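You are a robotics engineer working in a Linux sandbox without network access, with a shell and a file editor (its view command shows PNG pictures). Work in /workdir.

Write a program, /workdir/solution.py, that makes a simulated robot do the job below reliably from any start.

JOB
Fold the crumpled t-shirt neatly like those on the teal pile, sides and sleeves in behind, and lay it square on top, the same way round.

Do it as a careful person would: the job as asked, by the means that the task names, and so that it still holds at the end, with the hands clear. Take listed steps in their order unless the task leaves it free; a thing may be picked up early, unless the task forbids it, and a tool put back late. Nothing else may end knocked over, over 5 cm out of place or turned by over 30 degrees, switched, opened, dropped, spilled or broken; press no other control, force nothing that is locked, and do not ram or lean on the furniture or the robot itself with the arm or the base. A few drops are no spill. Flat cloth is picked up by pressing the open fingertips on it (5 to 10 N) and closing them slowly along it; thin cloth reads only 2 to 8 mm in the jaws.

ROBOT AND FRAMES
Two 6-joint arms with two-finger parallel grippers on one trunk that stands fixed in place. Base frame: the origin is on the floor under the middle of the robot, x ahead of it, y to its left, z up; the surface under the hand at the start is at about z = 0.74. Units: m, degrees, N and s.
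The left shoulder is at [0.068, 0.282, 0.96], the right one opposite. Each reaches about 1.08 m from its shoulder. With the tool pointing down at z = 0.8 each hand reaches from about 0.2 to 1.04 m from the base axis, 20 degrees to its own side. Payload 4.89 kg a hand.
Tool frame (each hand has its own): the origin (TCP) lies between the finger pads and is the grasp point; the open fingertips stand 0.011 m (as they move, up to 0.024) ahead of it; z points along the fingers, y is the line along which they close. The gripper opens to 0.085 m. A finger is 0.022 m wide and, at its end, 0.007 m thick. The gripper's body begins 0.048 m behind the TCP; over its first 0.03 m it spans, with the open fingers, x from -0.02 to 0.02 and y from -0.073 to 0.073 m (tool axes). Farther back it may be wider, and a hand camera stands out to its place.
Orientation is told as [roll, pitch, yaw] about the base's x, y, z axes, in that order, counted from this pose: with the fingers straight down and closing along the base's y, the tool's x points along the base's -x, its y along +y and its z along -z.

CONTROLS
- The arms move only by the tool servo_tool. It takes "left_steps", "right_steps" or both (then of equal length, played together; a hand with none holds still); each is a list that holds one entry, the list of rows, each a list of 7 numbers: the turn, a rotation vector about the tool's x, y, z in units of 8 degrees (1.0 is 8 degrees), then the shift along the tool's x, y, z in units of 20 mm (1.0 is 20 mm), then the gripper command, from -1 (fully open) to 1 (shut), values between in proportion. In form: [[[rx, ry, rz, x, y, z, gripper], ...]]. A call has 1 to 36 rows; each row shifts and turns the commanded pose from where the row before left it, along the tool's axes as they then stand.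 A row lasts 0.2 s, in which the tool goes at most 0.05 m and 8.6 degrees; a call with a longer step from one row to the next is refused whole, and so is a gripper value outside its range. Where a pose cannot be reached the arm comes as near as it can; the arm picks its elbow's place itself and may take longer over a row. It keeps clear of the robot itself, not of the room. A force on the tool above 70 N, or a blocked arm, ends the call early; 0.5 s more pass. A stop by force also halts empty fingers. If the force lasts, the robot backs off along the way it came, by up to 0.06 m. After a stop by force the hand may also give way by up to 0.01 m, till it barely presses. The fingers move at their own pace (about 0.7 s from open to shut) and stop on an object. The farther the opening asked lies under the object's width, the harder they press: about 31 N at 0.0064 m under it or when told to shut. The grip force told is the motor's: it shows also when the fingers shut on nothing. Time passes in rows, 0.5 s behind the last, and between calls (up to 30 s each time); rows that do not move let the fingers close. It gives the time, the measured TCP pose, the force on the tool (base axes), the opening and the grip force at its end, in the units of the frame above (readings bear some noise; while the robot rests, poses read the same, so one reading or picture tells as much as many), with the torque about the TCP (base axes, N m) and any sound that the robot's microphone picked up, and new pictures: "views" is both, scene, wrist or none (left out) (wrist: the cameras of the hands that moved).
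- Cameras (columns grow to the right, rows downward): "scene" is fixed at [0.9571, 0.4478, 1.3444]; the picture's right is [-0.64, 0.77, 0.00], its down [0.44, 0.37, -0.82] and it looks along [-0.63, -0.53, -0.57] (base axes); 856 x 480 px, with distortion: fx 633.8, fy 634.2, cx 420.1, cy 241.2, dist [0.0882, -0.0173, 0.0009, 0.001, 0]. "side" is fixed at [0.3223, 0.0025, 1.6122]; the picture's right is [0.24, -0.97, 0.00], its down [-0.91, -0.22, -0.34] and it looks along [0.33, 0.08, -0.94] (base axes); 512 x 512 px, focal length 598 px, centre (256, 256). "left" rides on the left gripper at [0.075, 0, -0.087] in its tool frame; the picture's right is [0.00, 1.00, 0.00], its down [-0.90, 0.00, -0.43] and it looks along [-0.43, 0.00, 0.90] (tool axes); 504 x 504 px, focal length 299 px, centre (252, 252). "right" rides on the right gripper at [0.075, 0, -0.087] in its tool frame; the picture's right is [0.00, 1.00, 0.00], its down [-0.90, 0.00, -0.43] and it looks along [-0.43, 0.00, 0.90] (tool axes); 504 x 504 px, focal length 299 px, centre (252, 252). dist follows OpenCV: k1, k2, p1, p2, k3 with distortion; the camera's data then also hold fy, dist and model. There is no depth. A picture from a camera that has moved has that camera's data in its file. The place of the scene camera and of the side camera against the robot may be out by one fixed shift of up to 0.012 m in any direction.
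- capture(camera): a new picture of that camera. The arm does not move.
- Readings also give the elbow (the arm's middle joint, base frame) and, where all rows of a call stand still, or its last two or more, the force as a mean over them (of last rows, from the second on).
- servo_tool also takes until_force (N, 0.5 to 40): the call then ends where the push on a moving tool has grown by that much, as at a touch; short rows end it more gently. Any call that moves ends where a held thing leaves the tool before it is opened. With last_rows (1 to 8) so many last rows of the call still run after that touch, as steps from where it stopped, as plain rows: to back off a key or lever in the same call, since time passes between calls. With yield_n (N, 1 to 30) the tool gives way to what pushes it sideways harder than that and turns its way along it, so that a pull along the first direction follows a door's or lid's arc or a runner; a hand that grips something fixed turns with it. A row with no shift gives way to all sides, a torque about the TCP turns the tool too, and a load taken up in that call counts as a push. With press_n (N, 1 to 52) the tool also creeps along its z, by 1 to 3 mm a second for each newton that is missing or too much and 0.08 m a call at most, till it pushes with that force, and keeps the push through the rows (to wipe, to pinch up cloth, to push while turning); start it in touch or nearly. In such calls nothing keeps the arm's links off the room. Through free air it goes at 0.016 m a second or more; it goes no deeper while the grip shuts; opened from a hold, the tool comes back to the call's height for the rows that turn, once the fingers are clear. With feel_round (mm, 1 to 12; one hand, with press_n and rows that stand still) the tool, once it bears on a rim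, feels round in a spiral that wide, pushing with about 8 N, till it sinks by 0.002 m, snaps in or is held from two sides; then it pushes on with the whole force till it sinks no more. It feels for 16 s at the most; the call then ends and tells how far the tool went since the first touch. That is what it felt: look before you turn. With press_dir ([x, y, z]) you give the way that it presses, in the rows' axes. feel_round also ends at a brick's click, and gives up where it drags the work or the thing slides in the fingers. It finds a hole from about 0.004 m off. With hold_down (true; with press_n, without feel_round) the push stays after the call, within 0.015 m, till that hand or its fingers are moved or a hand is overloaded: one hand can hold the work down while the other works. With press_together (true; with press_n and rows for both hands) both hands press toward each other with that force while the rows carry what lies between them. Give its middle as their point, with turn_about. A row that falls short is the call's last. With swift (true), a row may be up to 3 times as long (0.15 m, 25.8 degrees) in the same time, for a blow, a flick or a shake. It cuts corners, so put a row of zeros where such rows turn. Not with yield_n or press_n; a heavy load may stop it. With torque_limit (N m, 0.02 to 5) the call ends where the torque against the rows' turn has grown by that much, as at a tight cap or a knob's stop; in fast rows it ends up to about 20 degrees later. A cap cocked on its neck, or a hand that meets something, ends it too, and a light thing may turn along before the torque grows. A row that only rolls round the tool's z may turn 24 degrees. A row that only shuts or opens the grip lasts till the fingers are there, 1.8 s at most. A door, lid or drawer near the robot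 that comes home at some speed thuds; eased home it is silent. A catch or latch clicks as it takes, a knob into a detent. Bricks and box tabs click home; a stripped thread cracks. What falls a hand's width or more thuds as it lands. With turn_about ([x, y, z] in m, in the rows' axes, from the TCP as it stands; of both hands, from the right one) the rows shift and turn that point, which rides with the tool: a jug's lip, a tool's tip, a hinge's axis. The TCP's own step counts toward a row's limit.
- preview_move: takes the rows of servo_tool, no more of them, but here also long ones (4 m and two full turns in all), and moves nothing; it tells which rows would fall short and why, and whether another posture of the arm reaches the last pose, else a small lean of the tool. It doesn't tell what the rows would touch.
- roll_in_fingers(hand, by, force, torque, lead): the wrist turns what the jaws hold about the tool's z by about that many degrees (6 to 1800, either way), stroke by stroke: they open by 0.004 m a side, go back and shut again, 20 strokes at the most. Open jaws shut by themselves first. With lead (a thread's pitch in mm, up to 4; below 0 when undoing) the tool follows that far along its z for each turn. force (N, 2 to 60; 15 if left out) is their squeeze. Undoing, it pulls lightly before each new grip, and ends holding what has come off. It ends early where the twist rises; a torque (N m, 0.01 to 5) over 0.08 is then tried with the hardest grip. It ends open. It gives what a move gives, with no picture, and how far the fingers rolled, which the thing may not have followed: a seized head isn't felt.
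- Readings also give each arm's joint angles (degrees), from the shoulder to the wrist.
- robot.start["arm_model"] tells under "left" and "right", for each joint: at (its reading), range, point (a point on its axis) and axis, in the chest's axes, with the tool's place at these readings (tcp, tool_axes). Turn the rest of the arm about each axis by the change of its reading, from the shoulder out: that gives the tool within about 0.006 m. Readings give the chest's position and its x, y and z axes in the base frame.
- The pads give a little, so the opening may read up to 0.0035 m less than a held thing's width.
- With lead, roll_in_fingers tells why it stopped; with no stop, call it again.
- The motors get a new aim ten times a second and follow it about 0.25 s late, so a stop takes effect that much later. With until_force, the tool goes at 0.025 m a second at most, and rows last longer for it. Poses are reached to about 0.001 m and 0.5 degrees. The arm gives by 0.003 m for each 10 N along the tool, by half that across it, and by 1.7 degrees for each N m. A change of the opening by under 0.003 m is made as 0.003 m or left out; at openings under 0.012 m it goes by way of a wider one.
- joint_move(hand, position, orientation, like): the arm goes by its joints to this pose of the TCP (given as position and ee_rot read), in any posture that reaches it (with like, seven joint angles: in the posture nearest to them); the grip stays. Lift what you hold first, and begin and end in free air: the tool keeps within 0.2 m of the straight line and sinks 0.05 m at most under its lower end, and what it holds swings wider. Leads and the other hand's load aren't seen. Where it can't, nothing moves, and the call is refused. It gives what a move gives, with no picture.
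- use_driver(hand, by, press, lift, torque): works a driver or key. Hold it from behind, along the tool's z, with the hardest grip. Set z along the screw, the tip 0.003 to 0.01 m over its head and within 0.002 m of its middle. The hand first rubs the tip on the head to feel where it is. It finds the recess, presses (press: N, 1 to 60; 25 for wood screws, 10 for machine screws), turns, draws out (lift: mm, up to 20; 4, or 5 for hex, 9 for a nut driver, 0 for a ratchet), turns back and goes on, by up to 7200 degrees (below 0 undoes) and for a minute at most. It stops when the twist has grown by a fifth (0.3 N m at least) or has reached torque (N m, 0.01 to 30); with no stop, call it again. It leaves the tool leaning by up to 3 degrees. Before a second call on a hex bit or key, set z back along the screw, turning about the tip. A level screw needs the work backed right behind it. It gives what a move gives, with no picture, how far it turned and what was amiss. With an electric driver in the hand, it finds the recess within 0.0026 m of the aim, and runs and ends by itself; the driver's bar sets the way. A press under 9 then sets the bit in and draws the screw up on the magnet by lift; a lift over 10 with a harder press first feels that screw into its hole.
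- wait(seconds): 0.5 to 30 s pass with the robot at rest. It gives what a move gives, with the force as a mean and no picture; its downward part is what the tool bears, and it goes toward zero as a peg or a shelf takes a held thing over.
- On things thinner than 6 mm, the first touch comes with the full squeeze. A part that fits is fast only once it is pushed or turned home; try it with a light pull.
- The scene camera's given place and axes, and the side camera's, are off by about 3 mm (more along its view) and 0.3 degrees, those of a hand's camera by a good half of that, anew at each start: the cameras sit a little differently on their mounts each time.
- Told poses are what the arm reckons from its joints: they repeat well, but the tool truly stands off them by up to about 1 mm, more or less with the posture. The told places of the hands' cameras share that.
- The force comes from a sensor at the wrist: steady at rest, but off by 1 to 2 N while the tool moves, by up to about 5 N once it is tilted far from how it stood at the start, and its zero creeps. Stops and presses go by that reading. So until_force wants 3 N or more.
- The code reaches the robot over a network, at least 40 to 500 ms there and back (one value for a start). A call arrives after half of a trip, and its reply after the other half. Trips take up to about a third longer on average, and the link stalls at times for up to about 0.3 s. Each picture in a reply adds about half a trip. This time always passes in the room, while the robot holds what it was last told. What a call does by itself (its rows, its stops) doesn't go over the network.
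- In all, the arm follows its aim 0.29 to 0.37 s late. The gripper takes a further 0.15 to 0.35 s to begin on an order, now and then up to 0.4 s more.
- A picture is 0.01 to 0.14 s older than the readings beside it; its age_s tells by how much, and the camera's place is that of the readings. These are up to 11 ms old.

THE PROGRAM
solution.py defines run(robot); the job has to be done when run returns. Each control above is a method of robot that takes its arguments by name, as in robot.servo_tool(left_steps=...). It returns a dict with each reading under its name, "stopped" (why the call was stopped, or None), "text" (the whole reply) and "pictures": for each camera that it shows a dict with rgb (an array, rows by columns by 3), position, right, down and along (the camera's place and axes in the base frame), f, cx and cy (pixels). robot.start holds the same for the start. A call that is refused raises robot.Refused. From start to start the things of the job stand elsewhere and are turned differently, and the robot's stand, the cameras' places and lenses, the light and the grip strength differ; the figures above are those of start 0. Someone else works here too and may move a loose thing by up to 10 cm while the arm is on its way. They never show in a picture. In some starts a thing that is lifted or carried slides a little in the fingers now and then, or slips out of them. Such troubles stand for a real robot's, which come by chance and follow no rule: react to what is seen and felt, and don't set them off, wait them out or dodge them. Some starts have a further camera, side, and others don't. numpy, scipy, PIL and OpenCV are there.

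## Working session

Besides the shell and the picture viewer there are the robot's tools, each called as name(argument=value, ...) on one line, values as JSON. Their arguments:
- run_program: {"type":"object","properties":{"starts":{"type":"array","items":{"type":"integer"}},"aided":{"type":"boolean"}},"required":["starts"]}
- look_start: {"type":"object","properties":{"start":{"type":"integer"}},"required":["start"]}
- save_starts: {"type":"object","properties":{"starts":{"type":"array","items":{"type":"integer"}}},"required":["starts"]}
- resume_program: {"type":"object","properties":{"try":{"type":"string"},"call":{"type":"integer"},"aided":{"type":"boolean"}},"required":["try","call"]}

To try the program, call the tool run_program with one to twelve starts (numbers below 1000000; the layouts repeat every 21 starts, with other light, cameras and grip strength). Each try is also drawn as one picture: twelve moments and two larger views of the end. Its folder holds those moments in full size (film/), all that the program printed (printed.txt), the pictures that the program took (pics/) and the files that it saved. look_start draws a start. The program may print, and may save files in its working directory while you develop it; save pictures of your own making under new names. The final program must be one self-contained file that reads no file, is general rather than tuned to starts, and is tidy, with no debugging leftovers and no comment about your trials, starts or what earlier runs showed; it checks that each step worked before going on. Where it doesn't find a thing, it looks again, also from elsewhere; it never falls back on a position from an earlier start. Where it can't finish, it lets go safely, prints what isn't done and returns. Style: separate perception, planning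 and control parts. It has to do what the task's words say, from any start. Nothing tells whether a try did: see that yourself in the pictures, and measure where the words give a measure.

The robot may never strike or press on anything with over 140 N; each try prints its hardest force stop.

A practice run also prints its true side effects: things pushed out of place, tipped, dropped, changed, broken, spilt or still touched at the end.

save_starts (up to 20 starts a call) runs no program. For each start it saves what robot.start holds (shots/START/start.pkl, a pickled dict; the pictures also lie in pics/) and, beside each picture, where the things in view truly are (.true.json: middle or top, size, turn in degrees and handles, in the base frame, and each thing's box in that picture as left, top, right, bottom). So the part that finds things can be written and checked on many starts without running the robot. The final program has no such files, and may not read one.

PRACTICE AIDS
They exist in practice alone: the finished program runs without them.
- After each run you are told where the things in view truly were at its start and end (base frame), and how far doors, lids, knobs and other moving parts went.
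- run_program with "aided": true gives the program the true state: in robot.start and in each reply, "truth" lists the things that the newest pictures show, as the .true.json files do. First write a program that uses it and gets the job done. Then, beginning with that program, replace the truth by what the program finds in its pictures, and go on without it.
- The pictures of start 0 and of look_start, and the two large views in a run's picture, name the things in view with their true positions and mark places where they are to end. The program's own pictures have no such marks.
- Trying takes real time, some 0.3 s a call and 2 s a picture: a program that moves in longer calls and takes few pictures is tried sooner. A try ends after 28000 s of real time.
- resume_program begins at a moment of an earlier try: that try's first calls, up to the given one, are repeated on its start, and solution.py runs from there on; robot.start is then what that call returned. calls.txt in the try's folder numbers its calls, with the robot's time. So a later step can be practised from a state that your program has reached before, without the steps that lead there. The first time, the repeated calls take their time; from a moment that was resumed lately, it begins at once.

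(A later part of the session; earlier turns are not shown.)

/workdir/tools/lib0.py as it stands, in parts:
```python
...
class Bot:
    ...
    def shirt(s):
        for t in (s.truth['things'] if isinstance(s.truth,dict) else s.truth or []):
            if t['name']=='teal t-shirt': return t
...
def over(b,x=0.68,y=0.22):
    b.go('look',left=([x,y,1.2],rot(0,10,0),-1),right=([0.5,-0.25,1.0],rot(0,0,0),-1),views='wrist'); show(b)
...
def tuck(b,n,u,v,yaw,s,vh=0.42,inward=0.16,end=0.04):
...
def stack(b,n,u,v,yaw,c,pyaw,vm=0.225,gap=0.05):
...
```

View /workdir/view/a.jpg

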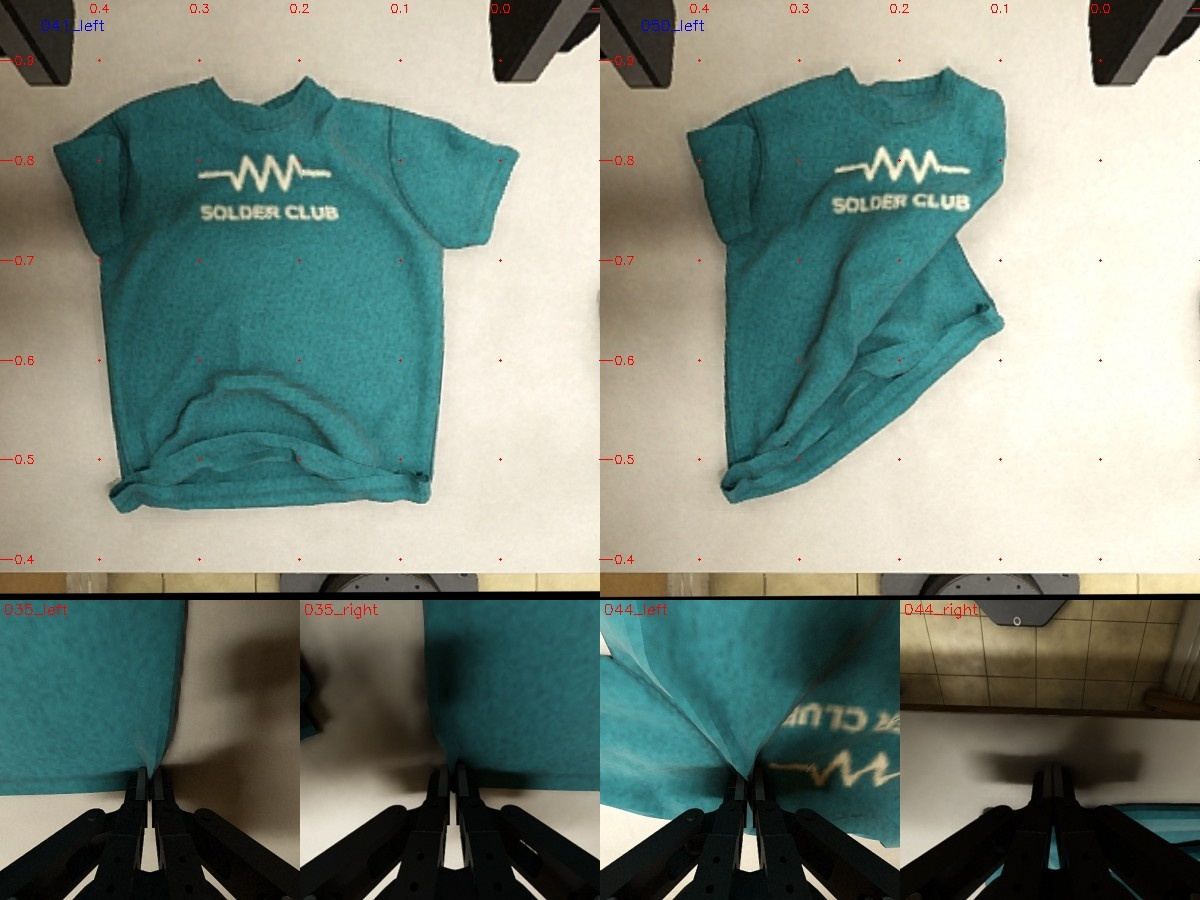

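```bash
cd /workdir; ls; ls tools runs; cat tools/lib0.py
```

```text
layouts.pkl
pics
runs
shots
solution.py
start0
tools
view
runs:
002_start0
003_start0
004_start0
005_start0
006_start0
007_start0
008_start0
009_start0
010_start0
011_start0

tools:
dry.py
e1.py
e2.py
e3.py
e4.py
e5.py
e6.py
e7.py
e8.py
e9.py
geo.py
last.sh
lib0.py
mont.py
orth.py
sheet.py
stackv.py
t1.py
t2.py
t3.py
import time, pickle
import numpy as np, cv2
from scipy.spatial.transform import Rotation as Rot, Slerp
R0=np.diag([-1.,1.,-1.])
HANDS=('left','right')
def rot(roll=0,pitch=0,yaw=0):
    return Rot.from_euler('xyz',[roll,pitch,yaw],degrees=True).as_matrix()@R0
def tilt(yaw=0,pitch=0,roll=0):
    return rot(roll,pitch,yaw)
def gap_cmd(g): return float(np.clip(1-2*g/0.085,-1,1))
class Bot:
    def __init__(s,robot):
        s.r=robot; s.last=robot.start; s.n=0; s.t0=time.time()
        s.grip={h:(1.0 if robot.start[h+'_grip_force']>3 else gap_cmd(robot.start[h+'_finger_gap'])) for h in HANDS}
        s.truth=robot.start.get('truth')
    def pos(s,h): return np.array(s.last[h+'_position'],float)
    def R(s,h): return rot(*s.last[h+'_ee_rot'])
    def note(s,r,tag=''):
        s.last=r; s.n+=1
        if r.get('truth'): s.truth=r['truth']
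        print(f"[{s.n}] {tag} t={r['t']} real={time.time()-s.t0:.0f}",' | '.join(f"{h[0]} {r[h+'_position']} {r[h+'_ee_rot']} F{r[h+'_force']} gap {r[h+'_finger_gap']} {r[h+'_grip_force']}" for h in HANDS),(r['stopped'] or '')[:70],flush=True)
        return r
    def shirt(s):
        for t in (s.truth['things'] if isinstance(s.truth,dict) else s.truth or []):
            if t['name']=='teal t-shirt': return t
    def play(s,paths,tag='',**kw):
        """paths: hand -> list of (p,R,grip) one per row"""
        n=max(len(p) for p in paths.values()); views=kw.pop('views',None)
        for h,path in paths.items():
            m=min(slack(h,p,R) for p,R,g in path)
            if m<0.01: print('LOW SLACK',h,tag,round(m,3))
        for i0 in range(0,n,36):
            args={}
            for h,path in paths.items():
                path=list(path)+[path[-1]]*(n-len(path))
                p,R=(s.pos(h),s.R(h)) if i0==0 else path[i0-1][:2]
                rows=[]
                for q,Q,g in path[i0:i0+36]:
                    w=Rot.from_matrix(R.T@Q).as_rotvec(degrees=True)/8
                    rows.append([*map(float,w),*map(float,R.T@(q-p)/0.02),float(g)]); p,R=q,Q
                    s.grip[h]=g
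                args[h+'_steps']=[rows]
            if views and i0+36>=n: args['views']=views
            r=s.note(s.r.servo_tool(**args,**kw),tag)
            if r['stopped']: break
            if 'press_n' not in kw and any(np.linalg.norm(s.pos(h)-(list(p)+[p[-1]]*n)[min(i0+35,n-1)][0])>0.01 for h,p in paths.items()): print('SHORT',r['text'][:700]); break
        return r
    def go(s,tag='',step=0.048,turn=8.3,hold=0,**kw):
        """left=/right= list of waypoints (p,R[,grip]) (None keeps); synchronised per waypoint"""
        W={h:kw.pop(h) for h in HANDS if h in kw}
        W={h:(w if isinstance(w,list) else [w]) for h,w in W.items()}
        cur={h:(s.pos(h),s.R(h),s.grip[h]) for h in W}; paths={h:[] for h in W}
        for k in range(max(len(w) for w in W.values())):
            tgt={}
            for h,w in W.items():
                e=tuple(w[min(k,len(w)-1)])+(None,)*3
                tgt[h]=tuple(cur[h][i] if e[i] is None else (np.array(e[i],float) if i<2 else e[i]) for i in range(3))
            n=max(1,*[int(np.ceil(max(np.linalg.norm(tgt[h][0]-cur[h][0])/step,np.degrees(Rot.from_matrix(cur[h][1].T@tgt[h][1]).magnitude())/turn))) for h in W])
            for h in W:
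                w=Rot.from_matrix(cur[h][1].T@tgt[h][1]).as_rotvec()
                for i in range(1,n+1):
                    a=i/n
                    paths[h].append((cur[h][0]+a*(tgt[h][0]-cur[h][0]),cur[h][1]@Rot.from_rotvec(a*w).as_matrix(),tgt[h][2]))
                cur[h]=tgt[h]
        for h in W: paths[h]+= [paths[h][-1]]*hold
        return s.play(paths,tag,**kw)
    def close(s,hands,n=5,to=1.0,**kw):
        return s.play({h:[(s.pos(h),s.R(h),s.grip[h]+(to-s.grip[h])*(i+1)/n) for i in range(n)] for h in hands},'close',**kw)
    def snap(s,cam):
        r=s.r.capture(camera=cam); s.n+=1
        if r.get('truth'): s.truth=r['truth']
        print(f'[{s.n}] capture',cam,f'real={time.time()-s.t0:.0f}',flush=True)
        return r['pictures'][cam]
def slack(h,p,R):
    s=1 if h=='left' else -1
    z=R[:,2]; W=np.array(p,float)-0.242*z-[0.06,0.42*s,0.96]
    r=np.hypot(W[0],W[1]); phi=np.arctan2(W[1],W[0])+s*np.arcsin(min(1,0.127/r))
    f=np.array([np.cos(phi),np.sin(phi),0]); n=np.array([-f[1],f[0],0])
    j5=np.cross(z,n); j5/=np.linalg.norm(j5)
    J=W-0.1*j5
    return 0.817-np.hypot(J@f,J[2])
def pinch(b,T,gap=0.05,press=7,n=6,above=0.85,z0=0.775):
    """T: hand -> (xy,R)"""
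    g=gap_cmd(gap)
    b.go('above',**{h:[([*xy,above],R,g),([*xy,z0],None)] for h,(xy,R) in T.items()})
    for h,(xy,R) in T.items():
        b.go('touch',**{h:([*xy,0.74],None)},step=0.005,until_force=4)
    b.close(list(T),n=n,press_n=press)

def tool(yaw,lean=0,toward=0):
    a=np.radians(toward)
    return Rot.from_rotvec(np.radians(lean)*np.array([np.sin(a),-np.cos(a),0])).as_matrix()@rot(0,0,yaw)
def show(b):
    t=b.shirt()
    if t: print('TRUTH',t['own_corners'],'neck',t['neck'],'open',t['lies_open'],'top',t['top_z'])
def release(b,hands,gap=0.035,up=0.08):
    b.go('open',**{h:[(None,None,gap_cmd(gap)),(None,None),(None,None),(None,None),(b.pos(h)+[0,0,up],None)] for h in hands})
def look(b,x=0.66,yl=0.36,yr=-0.12):
    b.go('look',left=([x,yl,1.15],rot(0,10,0),-1),right=([x-0.08,yr,1.15],rot(0,0,20),-1),views='wrist'); show(b)
def tipdrop(R,reach=0.025):
    """height of the TCP above the lowest fingertip point, and the tip's offset"""
    return reach*(-R[2,2])+0.011*abs(R[2,0])
def pinch(b,T,gap=0.04,press=6,n=4,above=0.84,views=None):
    g=gap_cmd(gap); W={}
    for h,(xy,R) in T.items():
        p=np.array([*xy,0.74])-0.022*R[:,2]; p[2]=0.743+tipdrop(R)
        W[h]=[([p[0],p[1],above],R,g),(p+[0,0,0.012],None),(p,None)]
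    b.go('above',**W)
    b.play({h:[(b.pos(h),b.R(h),g)]*2+[(b.pos(h),b.R(h),g+(1-g)*(i+1)/n) for i in range(n)] for h in T},'close',press_n=press,views=views)
def fling(b,T,yc,w,R,views='wrist',hold=4):
    def P(x,z): return {'left':([x,yc+w/2,z],R),'right':([x,yc-w/2,z],R)}
    b.go('ready',hold=hold,**P(*T[0])); 
    b.play({h:[(np.array(P(*t)[h][0]),R,1.0) for t in T[1:]] for h in HANDS},'fling',swift=True,views=views); show(b)
def unpinch(b,hands,gap=0.045,press=3,n=5,up=0.08):
    g=gap_cmd(gap)
    b.play({h:[(b.pos(h),b.R(h),1.0)]*3+[(b.pos(h),b.R(h),1+(g-1)*(i+1)/n) for i in range(n)] for h in hands},'unpinch',press_n=press)
    b.go('up',**{h:(b.pos(h)+[0,0,up],None) for h in hands})
def frame(b):
    t=b.shirt(); n=np.array(t['neck'][:2]); c=np.array(t['own_corners'])[:2,:2].mean(0)
    v=(c-n)/np.linalg.norm(c-n); u=np.array([v[1],-v[0]]); yaw=np.degrees(np.arctan2(-v[1],-v[0]))
    print('frame',n,u,v,yaw,np.linalg.norm(c-n))
    return n,u,v,yaw
def over(b,x=0.68,y=0.22):
    b.go('look',left=([x,y,1.2],rot(0,10,0),-1),right=([0.5,-0.25,1.0],rot(0,0,0),-1),views='wrist'); show(b)
Z=np.array([0,0,1.])
def tuck(b,n,u,v,yaw,s,vh=0.42,inward=0.16,end=0.04):
    out=np.array([*(s*u),0])
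    R={'left':tool(yaw,10,yaw),'right':tool(yaw)}
    pinch(b,{'left':(n+s*0.105*u+0.05*v,R['left']),'right':(n+s*0.105*u+vh*v,R['right'])},gap=0.04,views='wrist')
    p={h:b.pos(h) for h in HANDS}
    turn=lambda a:Rot.from_rotvec(np.radians(a)*np.cross(Z,out)).as_matrix()
    b.go('raise',step=0.04,hold=2,**{h:[(p[h]-0.02*out+0.04*Z,None),(p[h]-inward*out+0.18*Z,None)] for h in HANDS}); show(b)
    b.go('lower',step=0.025,**{h:[(p[h]-(inward-0.035)*out+0.15*Z,None),(p[h]+(end-0.02)*out+0.02*Z,turn(30)@R[h]),(p[h]+end*out+0.004*Z,turn(40)@R[h])] for h in HANDS}); show(b)
    b.go('open',**{h:[(None,None,gap_cmd(0.02)),(None,None),(None,None),(None,None),(b.pos(h)+0.03*out+0.01*Z,None),(b.pos(h)+0.04*out+0.08*Z,None)] for h in HANDS})
def stack(b,n,u,v,yaw,c,pyaw,vm=0.225,gap=0.05):
    pinch(b,{'left':(n+0.075*u+vm*v,tool(yaw-90)),'right':(n-0.075*u+vm*v,tool(yaw+90))},gap=gap,views='wrist')
    b.go('raise',step=0.03,**{h:(b.pos(h)+0.31*Z,None) for h in HANDS},views='both'); show(b)
    a=np.radians(pyaw); f=np.array([np.cos(a),np.sin(a),0]); l=np.array([-f[1],f[0],0]); c=np.array([*c,0.781])
    def P(d,z,lean): return {h:(c+d*f+s*0.075*l+z*Z,tool(pyaw-s*90,lean,pyaw)) for h,s in(('left',1),('right',-1))}
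    b.go('carry',step=0.03,hold=6,**P(0.125,0.275,20),views='both'); show(b)
    W=[P(0.12,0.245,20),P(-0.085,0.045,45),P(-0.112,0.025,50)]
    b.go('lay',step=0.02,**{h:[w[h] for w in W] for h in HANDS},views='both'); show(b)
    b.go('open',**{h:[(None,None,gap_cmd(0.022)),(None,None),(None,None),(None,None),(b.pos(h)-0.04*f+0.01*Z,None),(b.pos(h)-0.05*f+0.1*Z,None)] for h in HANDS})
    b.go('look',left=([0.5,0.25,1.0],rot(0,0,0),-1),right=([c[0]+0.03,c[1],1.03],rot(0,10,0),-1),views='both'); show(b)
```

```bash
cd /workdir; cat tools/e9.py; for f in tools/e8.py tools/geo.py tools/orth.py tools/mont.py tools/last.sh tools/dry.py; do echo "=== $f"; cat $f; done; cat runs/010_start0/calls.txt | cut -c1-200
```

```text
def run(robot):
    b=Bot(robot)
    u=np.array([0.164,0.986]); v=np.array([-0.986,0.164])
    pinch(b,{'left':(np.array([0.806,0.301])-0.012*u+0.007*v,tool(-9.4)),'right':(np.array([0.749,-0.042])+0.012*u+0.007*v,tool(-9.4))},views='wrist')
    def P(x,z,l,t=0,w=0.285,yc=0.23): return {'left':([x,yc+w/2,z],tool(0,l,0)),'right':([x,yc-w/2,z],tool(0,l,t))}
    b.go('lift',left=[(b.pos('left')+[-0.03,0,0.1],None),P(0.6,1.28,30)['left']],right=[(b.pos('right')+[-0.03,0,0.1],None),P(0.6,1.28,30)['right']],views='both'); show(b)
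    W=[P(0.91,1.24,65,30)]*5+[P(0.90,1.19,65,30),P(0.52,0.81,30,0),P(0.48,0.785,25,0),P(0.465,0.772,25,0)]
    b.go('lay',step=0.04,left=[w['left'] for w in W],right=[w['right'] for w in W]); show(b)
    release(b,HANDS); over(b)
    tuck(b,*frame(b),-1); over(b)
=== tools/e8.py
def tuck(b,n,u,v,yaw,s):
    out=np.array([*(s*u),0]); oa=np.degrees(np.arctan2(out[1],out[0]))
    R={'left':tool(yaw,10,yaw),'right':tool(yaw)}
    pinch(b,{'left':(n+s*0.1075*u+0.06*v,R['left']),'right':(n+s*0.1075*u+0.41*v,R['right'])},gap=0.04,views='wrist')
    p={h:b.pos(h) for h in HANDS}; Z=np.array([0,0,1.])
    turn=lambda a:Rot.from_rotvec(np.radians(a)*np.cross(Z,out)).as_matrix()
    b.go('raise',step=0.04,hold=2,**{h:[(p[h]-0.02*out+0.04*Z,None),(p[h]-0.16*out+0.18*Z,None)] for h in HANDS},views='both'); show(b)
    b.go('lower',step=0.025,**{h:[(p[h]-0.125*out+0.15*Z,None),(p[h]+0.02*out+0.02*Z,turn(30)@R[h]),(p[h]+0.04*out+0.004*Z,turn(40)@R[h])] for h in HANDS},views='both'); show(b)
    b.go('open',**{h:[(None,None,gap_cmd(0.02)),(None,None),(None,None),(None,None),(b.pos(h)+0.03*out+0.01*Z,None),(b.pos(h)+0.04*out+0.08*Z,None)] for h in HANDS})
def run(robot):
    b=Bot(robot)
    def P(x,z,l,t=15,w=0.30,yc=0.23): return {'left':([x,yc+w/2,z],tool(90,l,0)),'right':([x,yc-w/2,z],tool(90,l,t))}
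    W=[P(0.65,1.28,50,20)]+[P(0.91,1.24,65,30)]*4+[P(0.90,1.19,65,30),P(0.52,0.81,30,0),P(0.48,0.785,20,0),P(0.465,0.775,20,0)]
    b.go('lay',step=0.04,left=[w['left'] for w in W],right=[w['right'] for w in W]); show(b)
    release(b,HANDS); over(b,0.78)
    n,u,v,yaw=frame(b)
    tuck(b,n,u,v,yaw,-1)
    over(b,0.78)
=== tools/geo.py
import numpy as np, cv2, pickle, json
def project(c,P):
    P=np.asarray(P,float); d=P-np.asarray(c['position'])
    x=d@np.asarray(c['right']); y=d@np.asarray(c['down']); z=d@np.asarray(c['along'])
    z=np.where(z>1e-3,z,np.nan)
    x=x/z; y=y/z
    if c.get('dist') is not None:
        k1,k2,p1,p2,k3=c['dist']; r2=x*x+y*y
        bad=r2>1.5
        s=1+k1*r2+k2*r2*r2+k3*r2**3
        x,y=x*s+2*p1*x*y+p2*(r2+2*x*x), y*s+p1*(r2+2*y*y)+2*p2*x*y
        x=np.where(bad,np.nan,x)
    return np.stack([c['f']*x+c['cx'], c.get('fy',c['f'])*y+c['cy']],-1)
def ortho(c,z=0.74,xr=(0.1,1.4),yr=(-0.9,1.1),res=0.002):
    xs=np.arange(xr[1],xr[0],-res); ys=np.arange(yr[1],yr[0],-res)
    X,Y=np.meshgrid(xs,ys,indexing='ij')
    uv=np.nan_to_num(project(c,np.stack([X,Y,np.full_like(X,z)],-1)),nan=-10).astype(np.float32)
    return cv2.remap(c['rgb'],uv[...,0],uv[...,1],cv2.INTER_LINEAR)
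=== tools/orth.py
import sys; sys.path.insert(0,'tools')
from geo import *
# orth.py out x0 x1 y0 y1 res cols pics...
out=sys.argv[1]; x0,x1,y0,y1,res=map(float,sys.argv[2:7]); cols=int(sys.argv[7]); ims=[]
for f in sys.argv[8:]:
    c=json.load(open(f[:-4]+'.json')); c['rgb']=cv2.imread(f)
    o=ortho(c,0.743,(x0,x1),(y0,y1),res)
    for x in np.arange(np.ceil(x0*10)/10,x1,0.1):
        r=int((x1-x)/res); cv2.line(o,(0,r),(12,r),(0,0,255),1); cv2.putText(o,f'{x:.1f}',(14,r+4),0,0.4,(0,0,255),1)
        for y in np.arange(np.ceil(y0*10)/10,y1,0.1): cv2.circle(o,(int((y1-y)/res),r),1,(0,0,255),-1)
    for y in np.arange(np.ceil(y0*10)/10,y1,0.1):
        r=int((y1-y)/res); cv2.putText(o,f'{y:.1f}',(r-10,12),0,0.4,(0,0,255),1)
    cv2.putText(o,f.split('/')[-1][:-4],(40,30),0,0.5,(255,0,0),1)
    ims.append(o)
while len(ims)%cols: ims.append(ims[0]*0)
cv2.imwrite(out,np.vstack([np.hstack(ims[i:i+cols]) for i in range(0,len(ims),cols)]),[cv2.IMWRITE_JPEG_QUALITY,90])
=== tools/mont.py
import sys,cv2,numpy as np
out=sys.argv[1]; cols=int(sys.argv[2]); h=int(sys.argv[3]); ims=[]
for f in sys.argv[4:]:
    im=cv2.imread(f); im=cv2.resize(im,(int(im.shape[1]*h/im.shape[0]),h),interpolation=cv2.INTER_AREA if h<im.shape[0] else cv2.INTER_CUBIC)
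    cv2.putText(im,f.split('/')[-1][:-4],(3,14),0,0.5,(0,0,255),1); ims.append(im)
rows=[np.hstack(ims[i:i+cols]) for i in range(0,len(ims),cols)]
W=max(r.shape[1] for r in rows)
cv2.imwrite(out,np.vstack([np.pad(r,((0,0),(0,W-r.shape[1]),(0,0))) for r in rows]),[cv2.IMWRITE_JPEG_QUALITY,90])
=== tools/last.sh
#!/bin/bash
# last.sh cols height [run] : montage of the pictures the newest run took
R=${3:-$(ls -d runs/* | tail -1)}
F=$(ls $R/pics/*.png); first=$(basename $(echo "$F" | head -1) | cut -c1-3)
python3 tools/mont.py view/a.jpg $1 $2 $(echo "$F" | grep -v "/${first}_" | grep -E "${4:-.}")
=== tools/dry.py
"""kinematic dry run: python3 tools/dry.py lx ly lz rx ry rz"""
import sys,json
exec(open('solution.py').read())
class Fake:
    def __init__(s,a):
        s.p={'left':np.array(a[:3]),'right':np.array(a[3:6])}; s.R={h:rot() for h in HANDS}; s.start=s.rep()
    def rep(s):
        d={'t':0,'stopped':None,'text':'','pictures':{c:None for c in('left','right','scene','side')}}
        for h in HANDS: d.update({h+'_position':s.p[h].round(4).tolist(),h+'_ee_rot':Rot.from_matrix(s.R[h]@R0).as_euler('xyz',degrees=True).round(1).tolist(),h+'_force':0,h+'_finger_gap':0.003,h+'_grip_force':30})
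        return d
    def capture(s,**k): return s.rep()
    def servo_tool(s,**k):
        for h in HANDS:
            for r in k.get(h+'_steps',[[]])[0]:
                r=np.array(r); m=3 if k.get('swift') else 1
                if np.linalg.norm(r[3:6])*.02>0.05*m or np.linalg.norm(r[:3])*8>8.6*m: print('TOO LONG',r)
                s.p[h]=s.p[h]+s.R[h]@r[3:6]*.02; s.R[h]=s.R[h]@Rot.from_rotvec(r[:3]*8,degrees=True).as_matrix()
        return s.rep()
run(Fake(list(map(float,sys.argv[1:]))))
1 3.0 s servo_tool
2 8.1 s servo_tool
3 10.3 s servo_tool
4 13.9 s servo_tool
5 19.7 s servo_tool
6 28.3 s servo_tool
7 32.1 s servo_tool
8 35.2 s servo_tool
9 37.1 s servo_tool
10 45.5 s servo_tool
11 49.5 s servo_tool
12 54.5 s servo_tool
13 55.2 s capture
14 58.3 s servo_tool
15 61.2 s servo_tool
16 64.6 s servo_tool
17 68.0 s servo_tool
18 68.7 s capture
19 72.5 s servo_tool
20 76.9 s servo_tool
21 81.3 s servo_tool
22 84.2 s servo_tool
23 92.4 s servo_tool
24 95.2 s servo_tool
25 98.8 s servo_tool
26 102.6 s servo_tool
27 110.6 s servo_tool
28 113.7 s servo_tool
29 117.8 s servo_tool
30 121.2 s servo_tool
31 123.8 s servo_tool
```

```bash
cd /workdir; ls runs/010_start0 runs/010_start0/pics; tail -20 runs/010_start0/printed.txt | cut -c1-330; cat tools/e1.py tools/e2.py tools/e3.py tools/e4.py tools/e5.py
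```

```text
runs/010_start0:
calls.txt
film
film.png
pics
printed.txt
solution.py

runs/010_start0/pics:
043_left.json
043_left.png
043_right.json
043_right.png
046_left.json
046_left.png
046_right.json
046_right.png
048_left.json
048_left.png
048_right.json
048_right.png
048_scene.json
048_scene.png
049_left.json
049_left.png
049_right.json
049_right.png
049_scene.json
049_scene.png
051_left.json
051_left.png
051_right.json
051_right.png
[9] look t=123.8 real=238 l [0.783, 0.1752, 1.1511] [5.8, 6.5, -0.8] F[-1.4, 1.1, -0.7] gap 0.0848 0.1 | r [0.4965, -0.1722, 0.9836] [4.8, -0.1, -0.5] F[0.6, 0.5, 0.1] gap 0.0848 0.0 
SHORT t: 123.8
left_position: [0.783, 0.1752, 1.1511]
left_ee_rot: [5.8, 6.5, -0.8]
left_force: [-1.4, 1.1, -0.7]
left_moment: [-0.14, -0.16, -0.01]
left_finger_gap: 0.0848
left_grip_force: 0.1
left_joint angles: [10.1, 56.5, 0.0, 1.4, 50.5, 94.7, 9.3]
left_elbow: [0.4079, 0.3512, 1.195]
left hand out of reach, approached as far as the arm can: row 8 (row 8: joint 3 at its end (1 is at the shoulder); short by 0.012 m and 1.0 degrees)
right_position: [0.4965, -0.1722, 0.9836]
right_ee_rot: [4.8, -0.1, -0.5]
right_force: [0.6, 0.5, 0.1]
right_moment: [-0.07, 0.11, 0.01]
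right_finger_gap: 0.0848
right_grip_force: 0.0
right_joint angles: [11.7, 2.1, 0.0, 112.3, 115.6, 85.4, 12.2]
right_elbow: [0.074, 
TRUTH [[0.487, 0.355, 0.751], [0.502, 0.136, 0.741], [0.773, 0.18, 0.745], [0.832, 0.339, 0.755]] neck [0.878, 0.167, 0.742] open 0.62 top 0.772
def run(robot):
    b=Bot(robot); print(b.truth)
    sh=b.shirt(); c=np.array(sh['centre'])
    b.go('view',left=([c[0],c[1]+0.03,0.95],rot(0,25,0)),right=([0.5,-0.35,1.15],rot(0,0,0)),views='wrist')
    print(b.last['text'])
    p=np.array(sh['own_corners'][3]); d=(c-p); d[2]=0; d/=np.linalg.norm(d); p=p+0.02*d
    g=gap_cmd(0.05)
    b.go('above',left=[([p[0],p[1],0.85],rot(0,0,90),g),([p[0],p[1],0.78],None)],views='wrist')
    b.go('touch',left=([p[0],p[1],0.74],None),step=0.005,until_force=5,views='wrist')
    print(b.last['text'])
    b.close(['left'],n=6,press_n=7,views='wrist')
    print(b.last['text'])
    b.go('lift',left=[([p[0],p[1],0.95],None),([0.55,0.3,1.40],None)],right=([0.55,-0.3,1.15],rot(0,-50,90)),views='both')
    print(b.last['text'])
    print(b.shirt())
def run(robot):
    b=Bot(robot); print(b.truth)
    b.go('lay',left=[([0.5,0.05,1.37],rot(0,0,45)),([0.5,0.05,1.37],None),([0.5,0.05,1.37],None),([0.52,0.07,1.30],None),([0.93,0.40,0.86],None),([0.95,0.42,0.80],None)],right=([0.5,-0.35,1.2],rot(0,25,0)),views='both')
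    print(b.shirt())
    b.go('look',right=([0.6,0.1,1.15],rot(0,25,0)),views='wrist')
    print(b.shirt())
def run(robot):
    b=Bot(robot)
    pinch(b,{'right':((0.637,0.108),rot(0,0,50))})
    b.go('lift',left=[([0.9,0.42,0.95],None),([0.62,0.42,1.28],rot(0,0,90))],right=[([0.62,0.08,0.95],None),([0.62,0.02,1.28],rot(0,0,90))],views='both')
    print(b.shirt())
    b.go('stretch',right=([0.62,-0.12,1.28],None),step=0.005,until_force=3,views='both')
    print(b.shirt())
    b.snap('side')
    y=b.pos('right')[1]+0.01; w=0.42-y
    def P(x,z,dy=0.1): return dict(left=([x,0.42+dy,z],rot(0,-25,0)@np.linalg.inv(R0)@rot(0,0,90)),right=([x,y+dy,z],rot(0,-25,0)@np.linalg.inv(R0)@rot(0,0,90)))
    W=[P(0.88,1.22),P(0.88,1.22),P(0.88,1.22),P(0.88,1.22),P(0.87,1.16),P(0.5,0.80),P(0.44,0.775)]
    print([round(slack('right',*w['right']),3) for w in W])
    b.go('lay',left=[w['left'] for w in W],right=[w['right'] for w in W],views='both')
    b.go('open',left=[(None,None,0.2),(None,None),(None,None),(b.pos('left')+[-0.03,0,0.1],None),([0.72,0.4,1.2],rot(0,0,0),-1)],right=[(None,None,0.2),(None,None),(None,None),(b.pos('right')+[-0.03,0,0.1],None),([0.68,0.0,1.2],rot(0,0,0),-1)],views='both')
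    print(b.shirt())
    b.snap('side')
def run(robot):
    b=Bot(robot)
    w=b.pos('left')[1]-b.pos('right')[1]-0.01; yc=0.22
    R=tool(90,25,0)
    def P(x,z): return {'left':([x,yc+w/2,z],R),'right':([x,yc-w/2,z],R)}
    b.go('ready',hold=4,**P(0.42,1.16))
    T=[(0.50,1.17),(0.62,1.18),(0.74,1.17),(0.78,1.12),(0.72,1.0),(0.62,0.89),(0.55,0.83),(0.51,0.80),(0.48,0.785)]
    b.play({h:[(np.array(P(*t)[h][0]),R,1.0) for t in T] for h in HANDS},'fling',swift=True,views='both'); show(b)
    release(b,HANDS); look(b); b.snap('side')
def run(robot):
    b=Bot(robot)
    pinch(b,{'left':((0.787,0.284),tool(81)),'right':((0.733,-0.02),tool(30,30,30))},views='wrist')
    R=tool(90,25,0)
    b.go('lift',left=[([0.77,0.29,0.9],None),([0.5,0.38,1.3],R)],right=[([0.72,-0.01,0.9],None),([0.5,0.085,1.3],R)],views='both'); show(b)
    T=[(0.40,1.30),(0.48,1.30),(0.60,1.30),(0.71,1.27),(0.76,1.2),(0.72,1.07),(0.63,0.95),(0.55,0.86),(0.50,0.81),(0.47,0.785),(0.45,0.775)]
    fling(b,T,0.23,0.30,R)
    release(b,HANDS); look(b,0.72); b.snap('side')
```

View /workdir/start0/pics/000_scene.png

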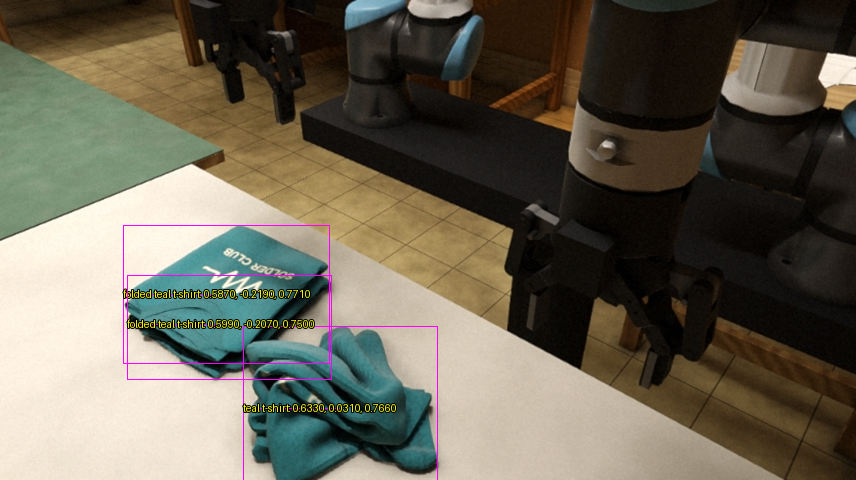

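```bash
cd /workdir; python3 tools/orth.py view/a.jpg 0.35 1.0 -0.15 0.6 0.0012 2 runs/010_start0/pics/043_left.png runs/010_start0/pics/051_left.png; cat runs/010_start0/printed.txt | cut -c1-250 | grep -E "TRUTH|frame|^\["
```

```text
[1] lay t=92.4 real=69 l [0.4668, 0.3813, 0.7762] [-20.4, -0.1, 89.9] F[-0.1, -0.1, -0.8] gap 0.0036 31.3 | r [0.4662, 0.078, 0.7749] [-20.3, 0.2, 90.0] F[1.4, 1.1, 1.2] gap 0.0032 30.2 
TRUTH [[0.478, 0.404, 0.757], [0.486, 0.076, 0.756], [0.783, -0.039, 0.756], [0.841, 0.377, 0.755]] neck [0.885, 0.208, 0.744] open 0.84 top 0.769
[2] open t=95.2 real=89 l [0.4665, 0.3815, 0.8549] [-20.4, 0.0, 89.9] F[-0.2, 0.4, -1.6] gap 0.0356 0.0 | r [0.4662, 0.0781, 0.8537] [-20.3, 0.2, 90.0] F[-0.1, 0.6, -0.6] gap 0.0352 0.0 
[3] look t=98.8 real=93 l [0.7675, 0.2076, 1.1835] [-0.1, 8.8, 3.8] F[-0.5, 0.7, 0.3] gap 0.0848 0.0 | r [0.5008, -0.2, 1.0003] [-0.1, 0.1, 0.1] F[0.8, -0.2, 0.1] gap 0.0852 0.0 
TRUTH [[0.473, 0.399, 0.752], [0.497, 0.074, 0.754], [0.783, -0.039, 0.756], [0.841, 0.377, 0.755]] neck [0.885, 0.208, 0.744] open 0.84 top 0.767
frame [0.885 0.208] [0.07106983 0.99747134] [-0.99747134  0.07106983] -4.075437197686487 0.4010140271860824
[4] above t=102.6 real=101 l [0.8136, 0.1047, 0.7699] [0.0, -9.9, -3.9] F[-0.9, 0.6, -0.2] gap 0.0404 0.1 | r [0.4682, 0.1301, 0.7693] [0.0, -0.1, -3.9] F[0.2, -0.4, 2.3] gap 0.0404 0.1 
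[5] close t=110.6 real=153 l [0.815, 0.1046, 0.7672] [-0.4, -10.0, -3.8] F[-1.6, 0.0, 5.7] gap 0.0036 26.2 | r [0.4692, 0.1306, 0.769] [-0.1, -0.1, -4.1] F[-0.1, -0.5, 6.2] gap 0.0036 12.5 
[6] raise t=113.7 real=181 l [0.8257, 0.2636, 0.9439] [-0.1, -9.9, -3.8] F[-0.6, 0.4, -1.4] gap 0.0036 25.8 | r [0.4793, 0.2892, 0.9461] [-0.1, 0.0, -4.0] F[1.7, 0.1, -0.4] gap 0.0036 11.7 
TRUTH [[0.462, 0.399, 0.743], [0.515, 0.245, 0.864], [0.8, 0.244, 0.788], [0.837, 0.363, 0.755]] neck [0.883, 0.26, 0.828] open 0.32 top 0.938
[7] lower t=117.8 real=216 l [0.8127, 0.0637, 0.7719] [40.2, -7.7, -10.5] F[-0.4, 1.5, -1.5] gap 0.0036 25.5 | r [0.4666, 0.0914, 0.7723] [39.9, 0.1, -4.1] F[0.0, 0.6, -0.5] gap 0.0032 11.8 
TRUTH [[0.488, 0.354, 0.75], [0.502, 0.136, 0.741], [0.773, 0.179, 0.745], [0.832, 0.339, 0.756]] neck [0.878, 0.167, 0.742] open 0.62 top 0.771
[8] open t=121.2 real=235 l [0.8093, 0.0238, 0.8514] [40.1, -7.7, -10.5] F[-1.0, 0.9, -0.9] gap 0.0196 0.0 | r [0.4635, 0.051, 0.8515] [40.1, 0.0, -4.3] F[0.1, -0.4, -0.8] gap 0.0204 0.0 
[9] look t=123.8 real=238 l [0.783, 0.1752, 1.1511] [5.8, 6.5, -0.8] F[-1.4, 1.1, -0.7] gap 0.0848 0.1 | r [0.4965, -0.1722, 0.9836] [4.8, -0.1, -0.5] F[0.6, 0.5, 0.1] gap 0.0848 0.0 
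TRUTH [[0.487, 0.355, 0.751], [0.502, 0.136, 0.741], [0.773, 0.18, 0.745], [0.832, 0.339, 0.755]] neck [0.878, 0.167, 0.742] open 0.62 top 0.772
```

View /workdir/view/a.jpg

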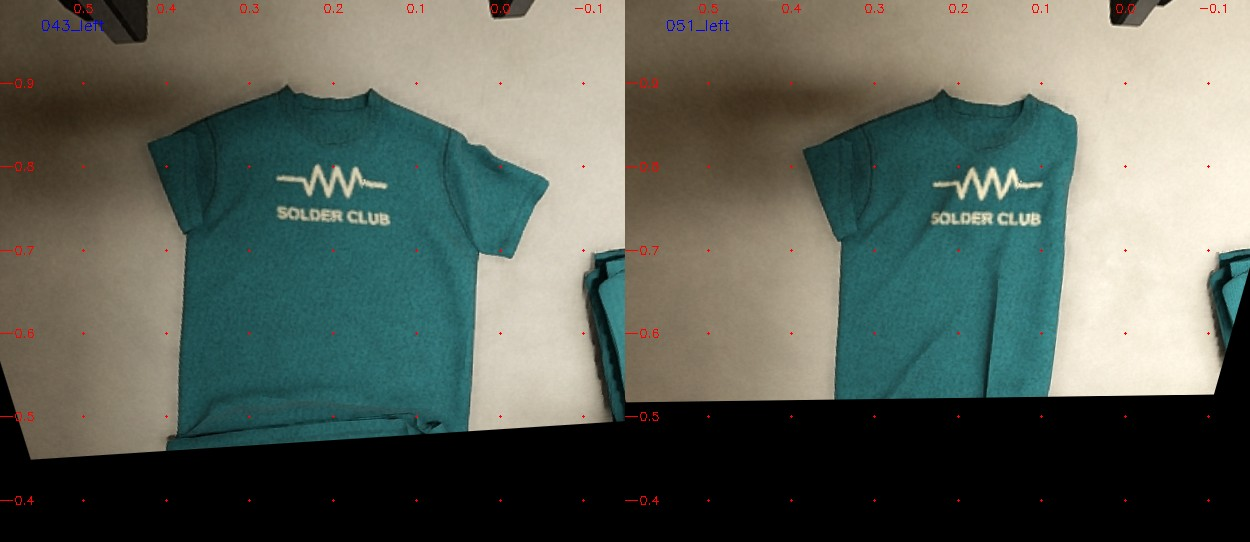

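```bash
cd /workdir; cat > tools/e10.py <<'E'
def run(robot):
    b=Bot(robot)
    n=np.array([0.878,0.167]); yaw=-5.0; a=np.radians(yaw); v=-np.array([np.cos(a),np.sin(a)]); u=np.array([v[1],-v[0]])
    tuck(b,n,u,v,yaw,1,vh=0.385)
    over(b,0.66,0.22)
    n=np.array(b.shirt()['neck'][:2])
    stack(b,n,u,v,yaw,(0.587,-0.219),8)
E
cat tools/lib0.py tools/e10.py > solution.py
```

```text
(no output)
```

resume_program(try="010_start0", call=31, aided=true)

```text
start 0: the program ran to its end; ended at 180 s after 13 calls; force stops 0; side effects: none; picture: runs/012_start0/film.png
truly, at the start (base frame, m): teal t-shirt middle [0.633, 0.031, 0.766], its own corners (two of the hem, then the upper outer ends) [[0.579, 0.006, 0.746], [0.603, 0.054, 0.742], [0.644, -0.002, 0.741], [0.627, 0.177, 0.747]], the middle of its top edge [0.672, 0.071, 0.742], 20% lying open; folded teal t-shirt middle [0.587, -0.219, 0.771], turned -82.0 degrees; folded teal t-shirt middle [0.599, -0.207, 0.75], turned -84.0 degrees
truly, at the end (base frame, m): teal t-shirt middle [0.59, -0.22, 0.796], its own corners (two of the hem, then the upper outer ends) [[0.668, -0.078, 0.78], [0.677, -0.309, 0.799], [0.622, -0.243, 0.798], [0.616, -0.193, 0.797]], the middle of its top edge [0.703, -0.208, 0.783], 30% lying open; folded teal t-shirt middle [0.587, -0.219, 0.771], turned -82.0 degrees; folded teal t-shirt middle [0.599, -0.208, 0.75], turned -84.0 degrees
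2, 0.7681] [0.0, 0.1, 84.9] F[0.1, 0.2, 0.0] gap 0.05 0.0 
[8] close t=157.9 real=210 l [0.6605, 0.2697, 0.7686] [-0.3, -0.1, -95.0] F[-2.4, 0.3, 7.1] gap 0.0068 15.9 | r [0.6504, 0.1207, 0.7691] [-0.2, 0.1, 84.9] F[0.0, 0.3, 5.9] gap 0.0072 11.9 
[9] raise t=161.5 real=246 l [0.6604, 0.2699, 1.0764] [-0.3, -0.2, -95.0] F[-0.5, 0.5, -0.7] gap 0.0064 15.2 | r [0.6503, 0.1208, 1.075] [-0.1, 0.1, 84.9] F[1.1, 0.3, -1.0] gap 0.0068 11.4 
TRUTH [[0.632, 0.348, 0.854], [0.657, 0.094, 0.871], [0.638, 0.163, 0.91], [0.65, 0.213, 0.922]] neck [0.677, 0.192, 0.838] open 0.13 top 1.072
[10] carry t=167.0 real=288 l [0.7022, -0.1274, 1.0552] [20.1, -0.1, -81.7] F[-0.9, 0.5, -1.2] gap 0.0064 14.8 | r [0.7216, -0.2764, 1.0568] [-19.9, 0.3, 97.8] F[0.4, 1.0, -1.0] gap 0.0068 11.3 
TRUTH [[0.674, -0.059, 0.829], [0.75, -0.301, 0.852], [0.718, -0.239, 0.892], [0.719, -0.183, 0.902]] neck [0.752, -0.203, 0.822] open 0.12 top 1.053
[11] lay t=172.4 real=328 l [0.4654, -0.1589, 0.807] [50.0, 0.3, -81.9] F[1.1, 0.5, 0.1] gap 0.0064 14.9 | r [0.4884, -0.3071, 0.8075] [-49.8, -0.3, 98.1] F[0.8, 0.8, 1.2] gap 0.0068 11.7 
TRUTH [[0.664, -0.077, 0.783], [0.676, -0.309, 0.801], [0.621, -0.243, 0.798], [0.614, -0.193, 0.798]] neck [0.7, -0.208, 0.783] open 0.3 top 0.822
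[12] open t=175.6 real=351 l [0.4256, -0.1644, 0.8163] [50.1, 0.3, -81.9] F[0.9, -0.6, -1.8] gap 0.0224 0.0 | r [0.4884, -0.3071, 0.8077] [-49.8, -0.3, 98.1] F[0.3, 0.7, 0.3] gap 0.0216 0.1 
SHORT t: 175.6
left_position: [0.4256, -0.1644, 0.8163]
left_ee_rot: [50.1, 0.3, -81.9]
left_force: [0.9, -0.6, -1.8]
left_moment: [0.09, -0.08, 0.07]
left_finger_gap: 0.0224
left_grip_force: 0.0
left_joint angles: [61.3, 46.2, 0.0, 98.8, 167.5, 136.0, -30.4]
left_elbow: [0.2008, 0.1479, 1.254]
right_position: [0.4884, -0.3071, 0.8077]
right_ee_rot: [-49.8, -0.3, 98.1]
right_force: [0.3, 0.7, 0.3]
right_moment: [-0.04, -0.11, -0.05]
right_finger_gap: 0.0216
right_grip_force: 0.1
right_joint angles: [-11.7, 47.2, 0.0, 156.2, 251.4, 74.8, -102.8]
right_elbow: [0.367, -0.4761, 1.2491]
right hand out of reach, approached as far as the arm can: row 5 (row 5: the arm would meet the robot's body; short b
[13] look t=179.4 real=364 l [0.5011, 0.2505, 0.9993] [-0.5, 0.2, -0.1] F[-1.4, 0.4, -0.1] gap 0.0852 0.0 | r [0.6163, -0.2197, 1.0298] [-0.4, 9.9, -0.1] F[0.7, -1.1, -0.2] gap 0.0852 0.0 
TRUTH [[0.668, -0.078, 0.78], [0.677, -0.309, 0.799], [0.622, -0.243, 0.798], [0.616, -0.193, 0.797]] neck [0.703, -0.208, 0.783] open 0.3 top 0.822
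```

```bash
cd /workdir; ls runs/012_start0/pics | grep png; tools/last.sh 4 330
```

```text
053_left.png
053_right.png
056_left.png
056_right.png
061_left.png
061_right.png
064_left.png
064_right.png
066_left.png
066_right.png
066_scene.png
067_left.png
067_right.png
067_scene.png
068_left.png
068_right.png
068_scene.png
070_left.png
070_right.png
070_scene.png
```

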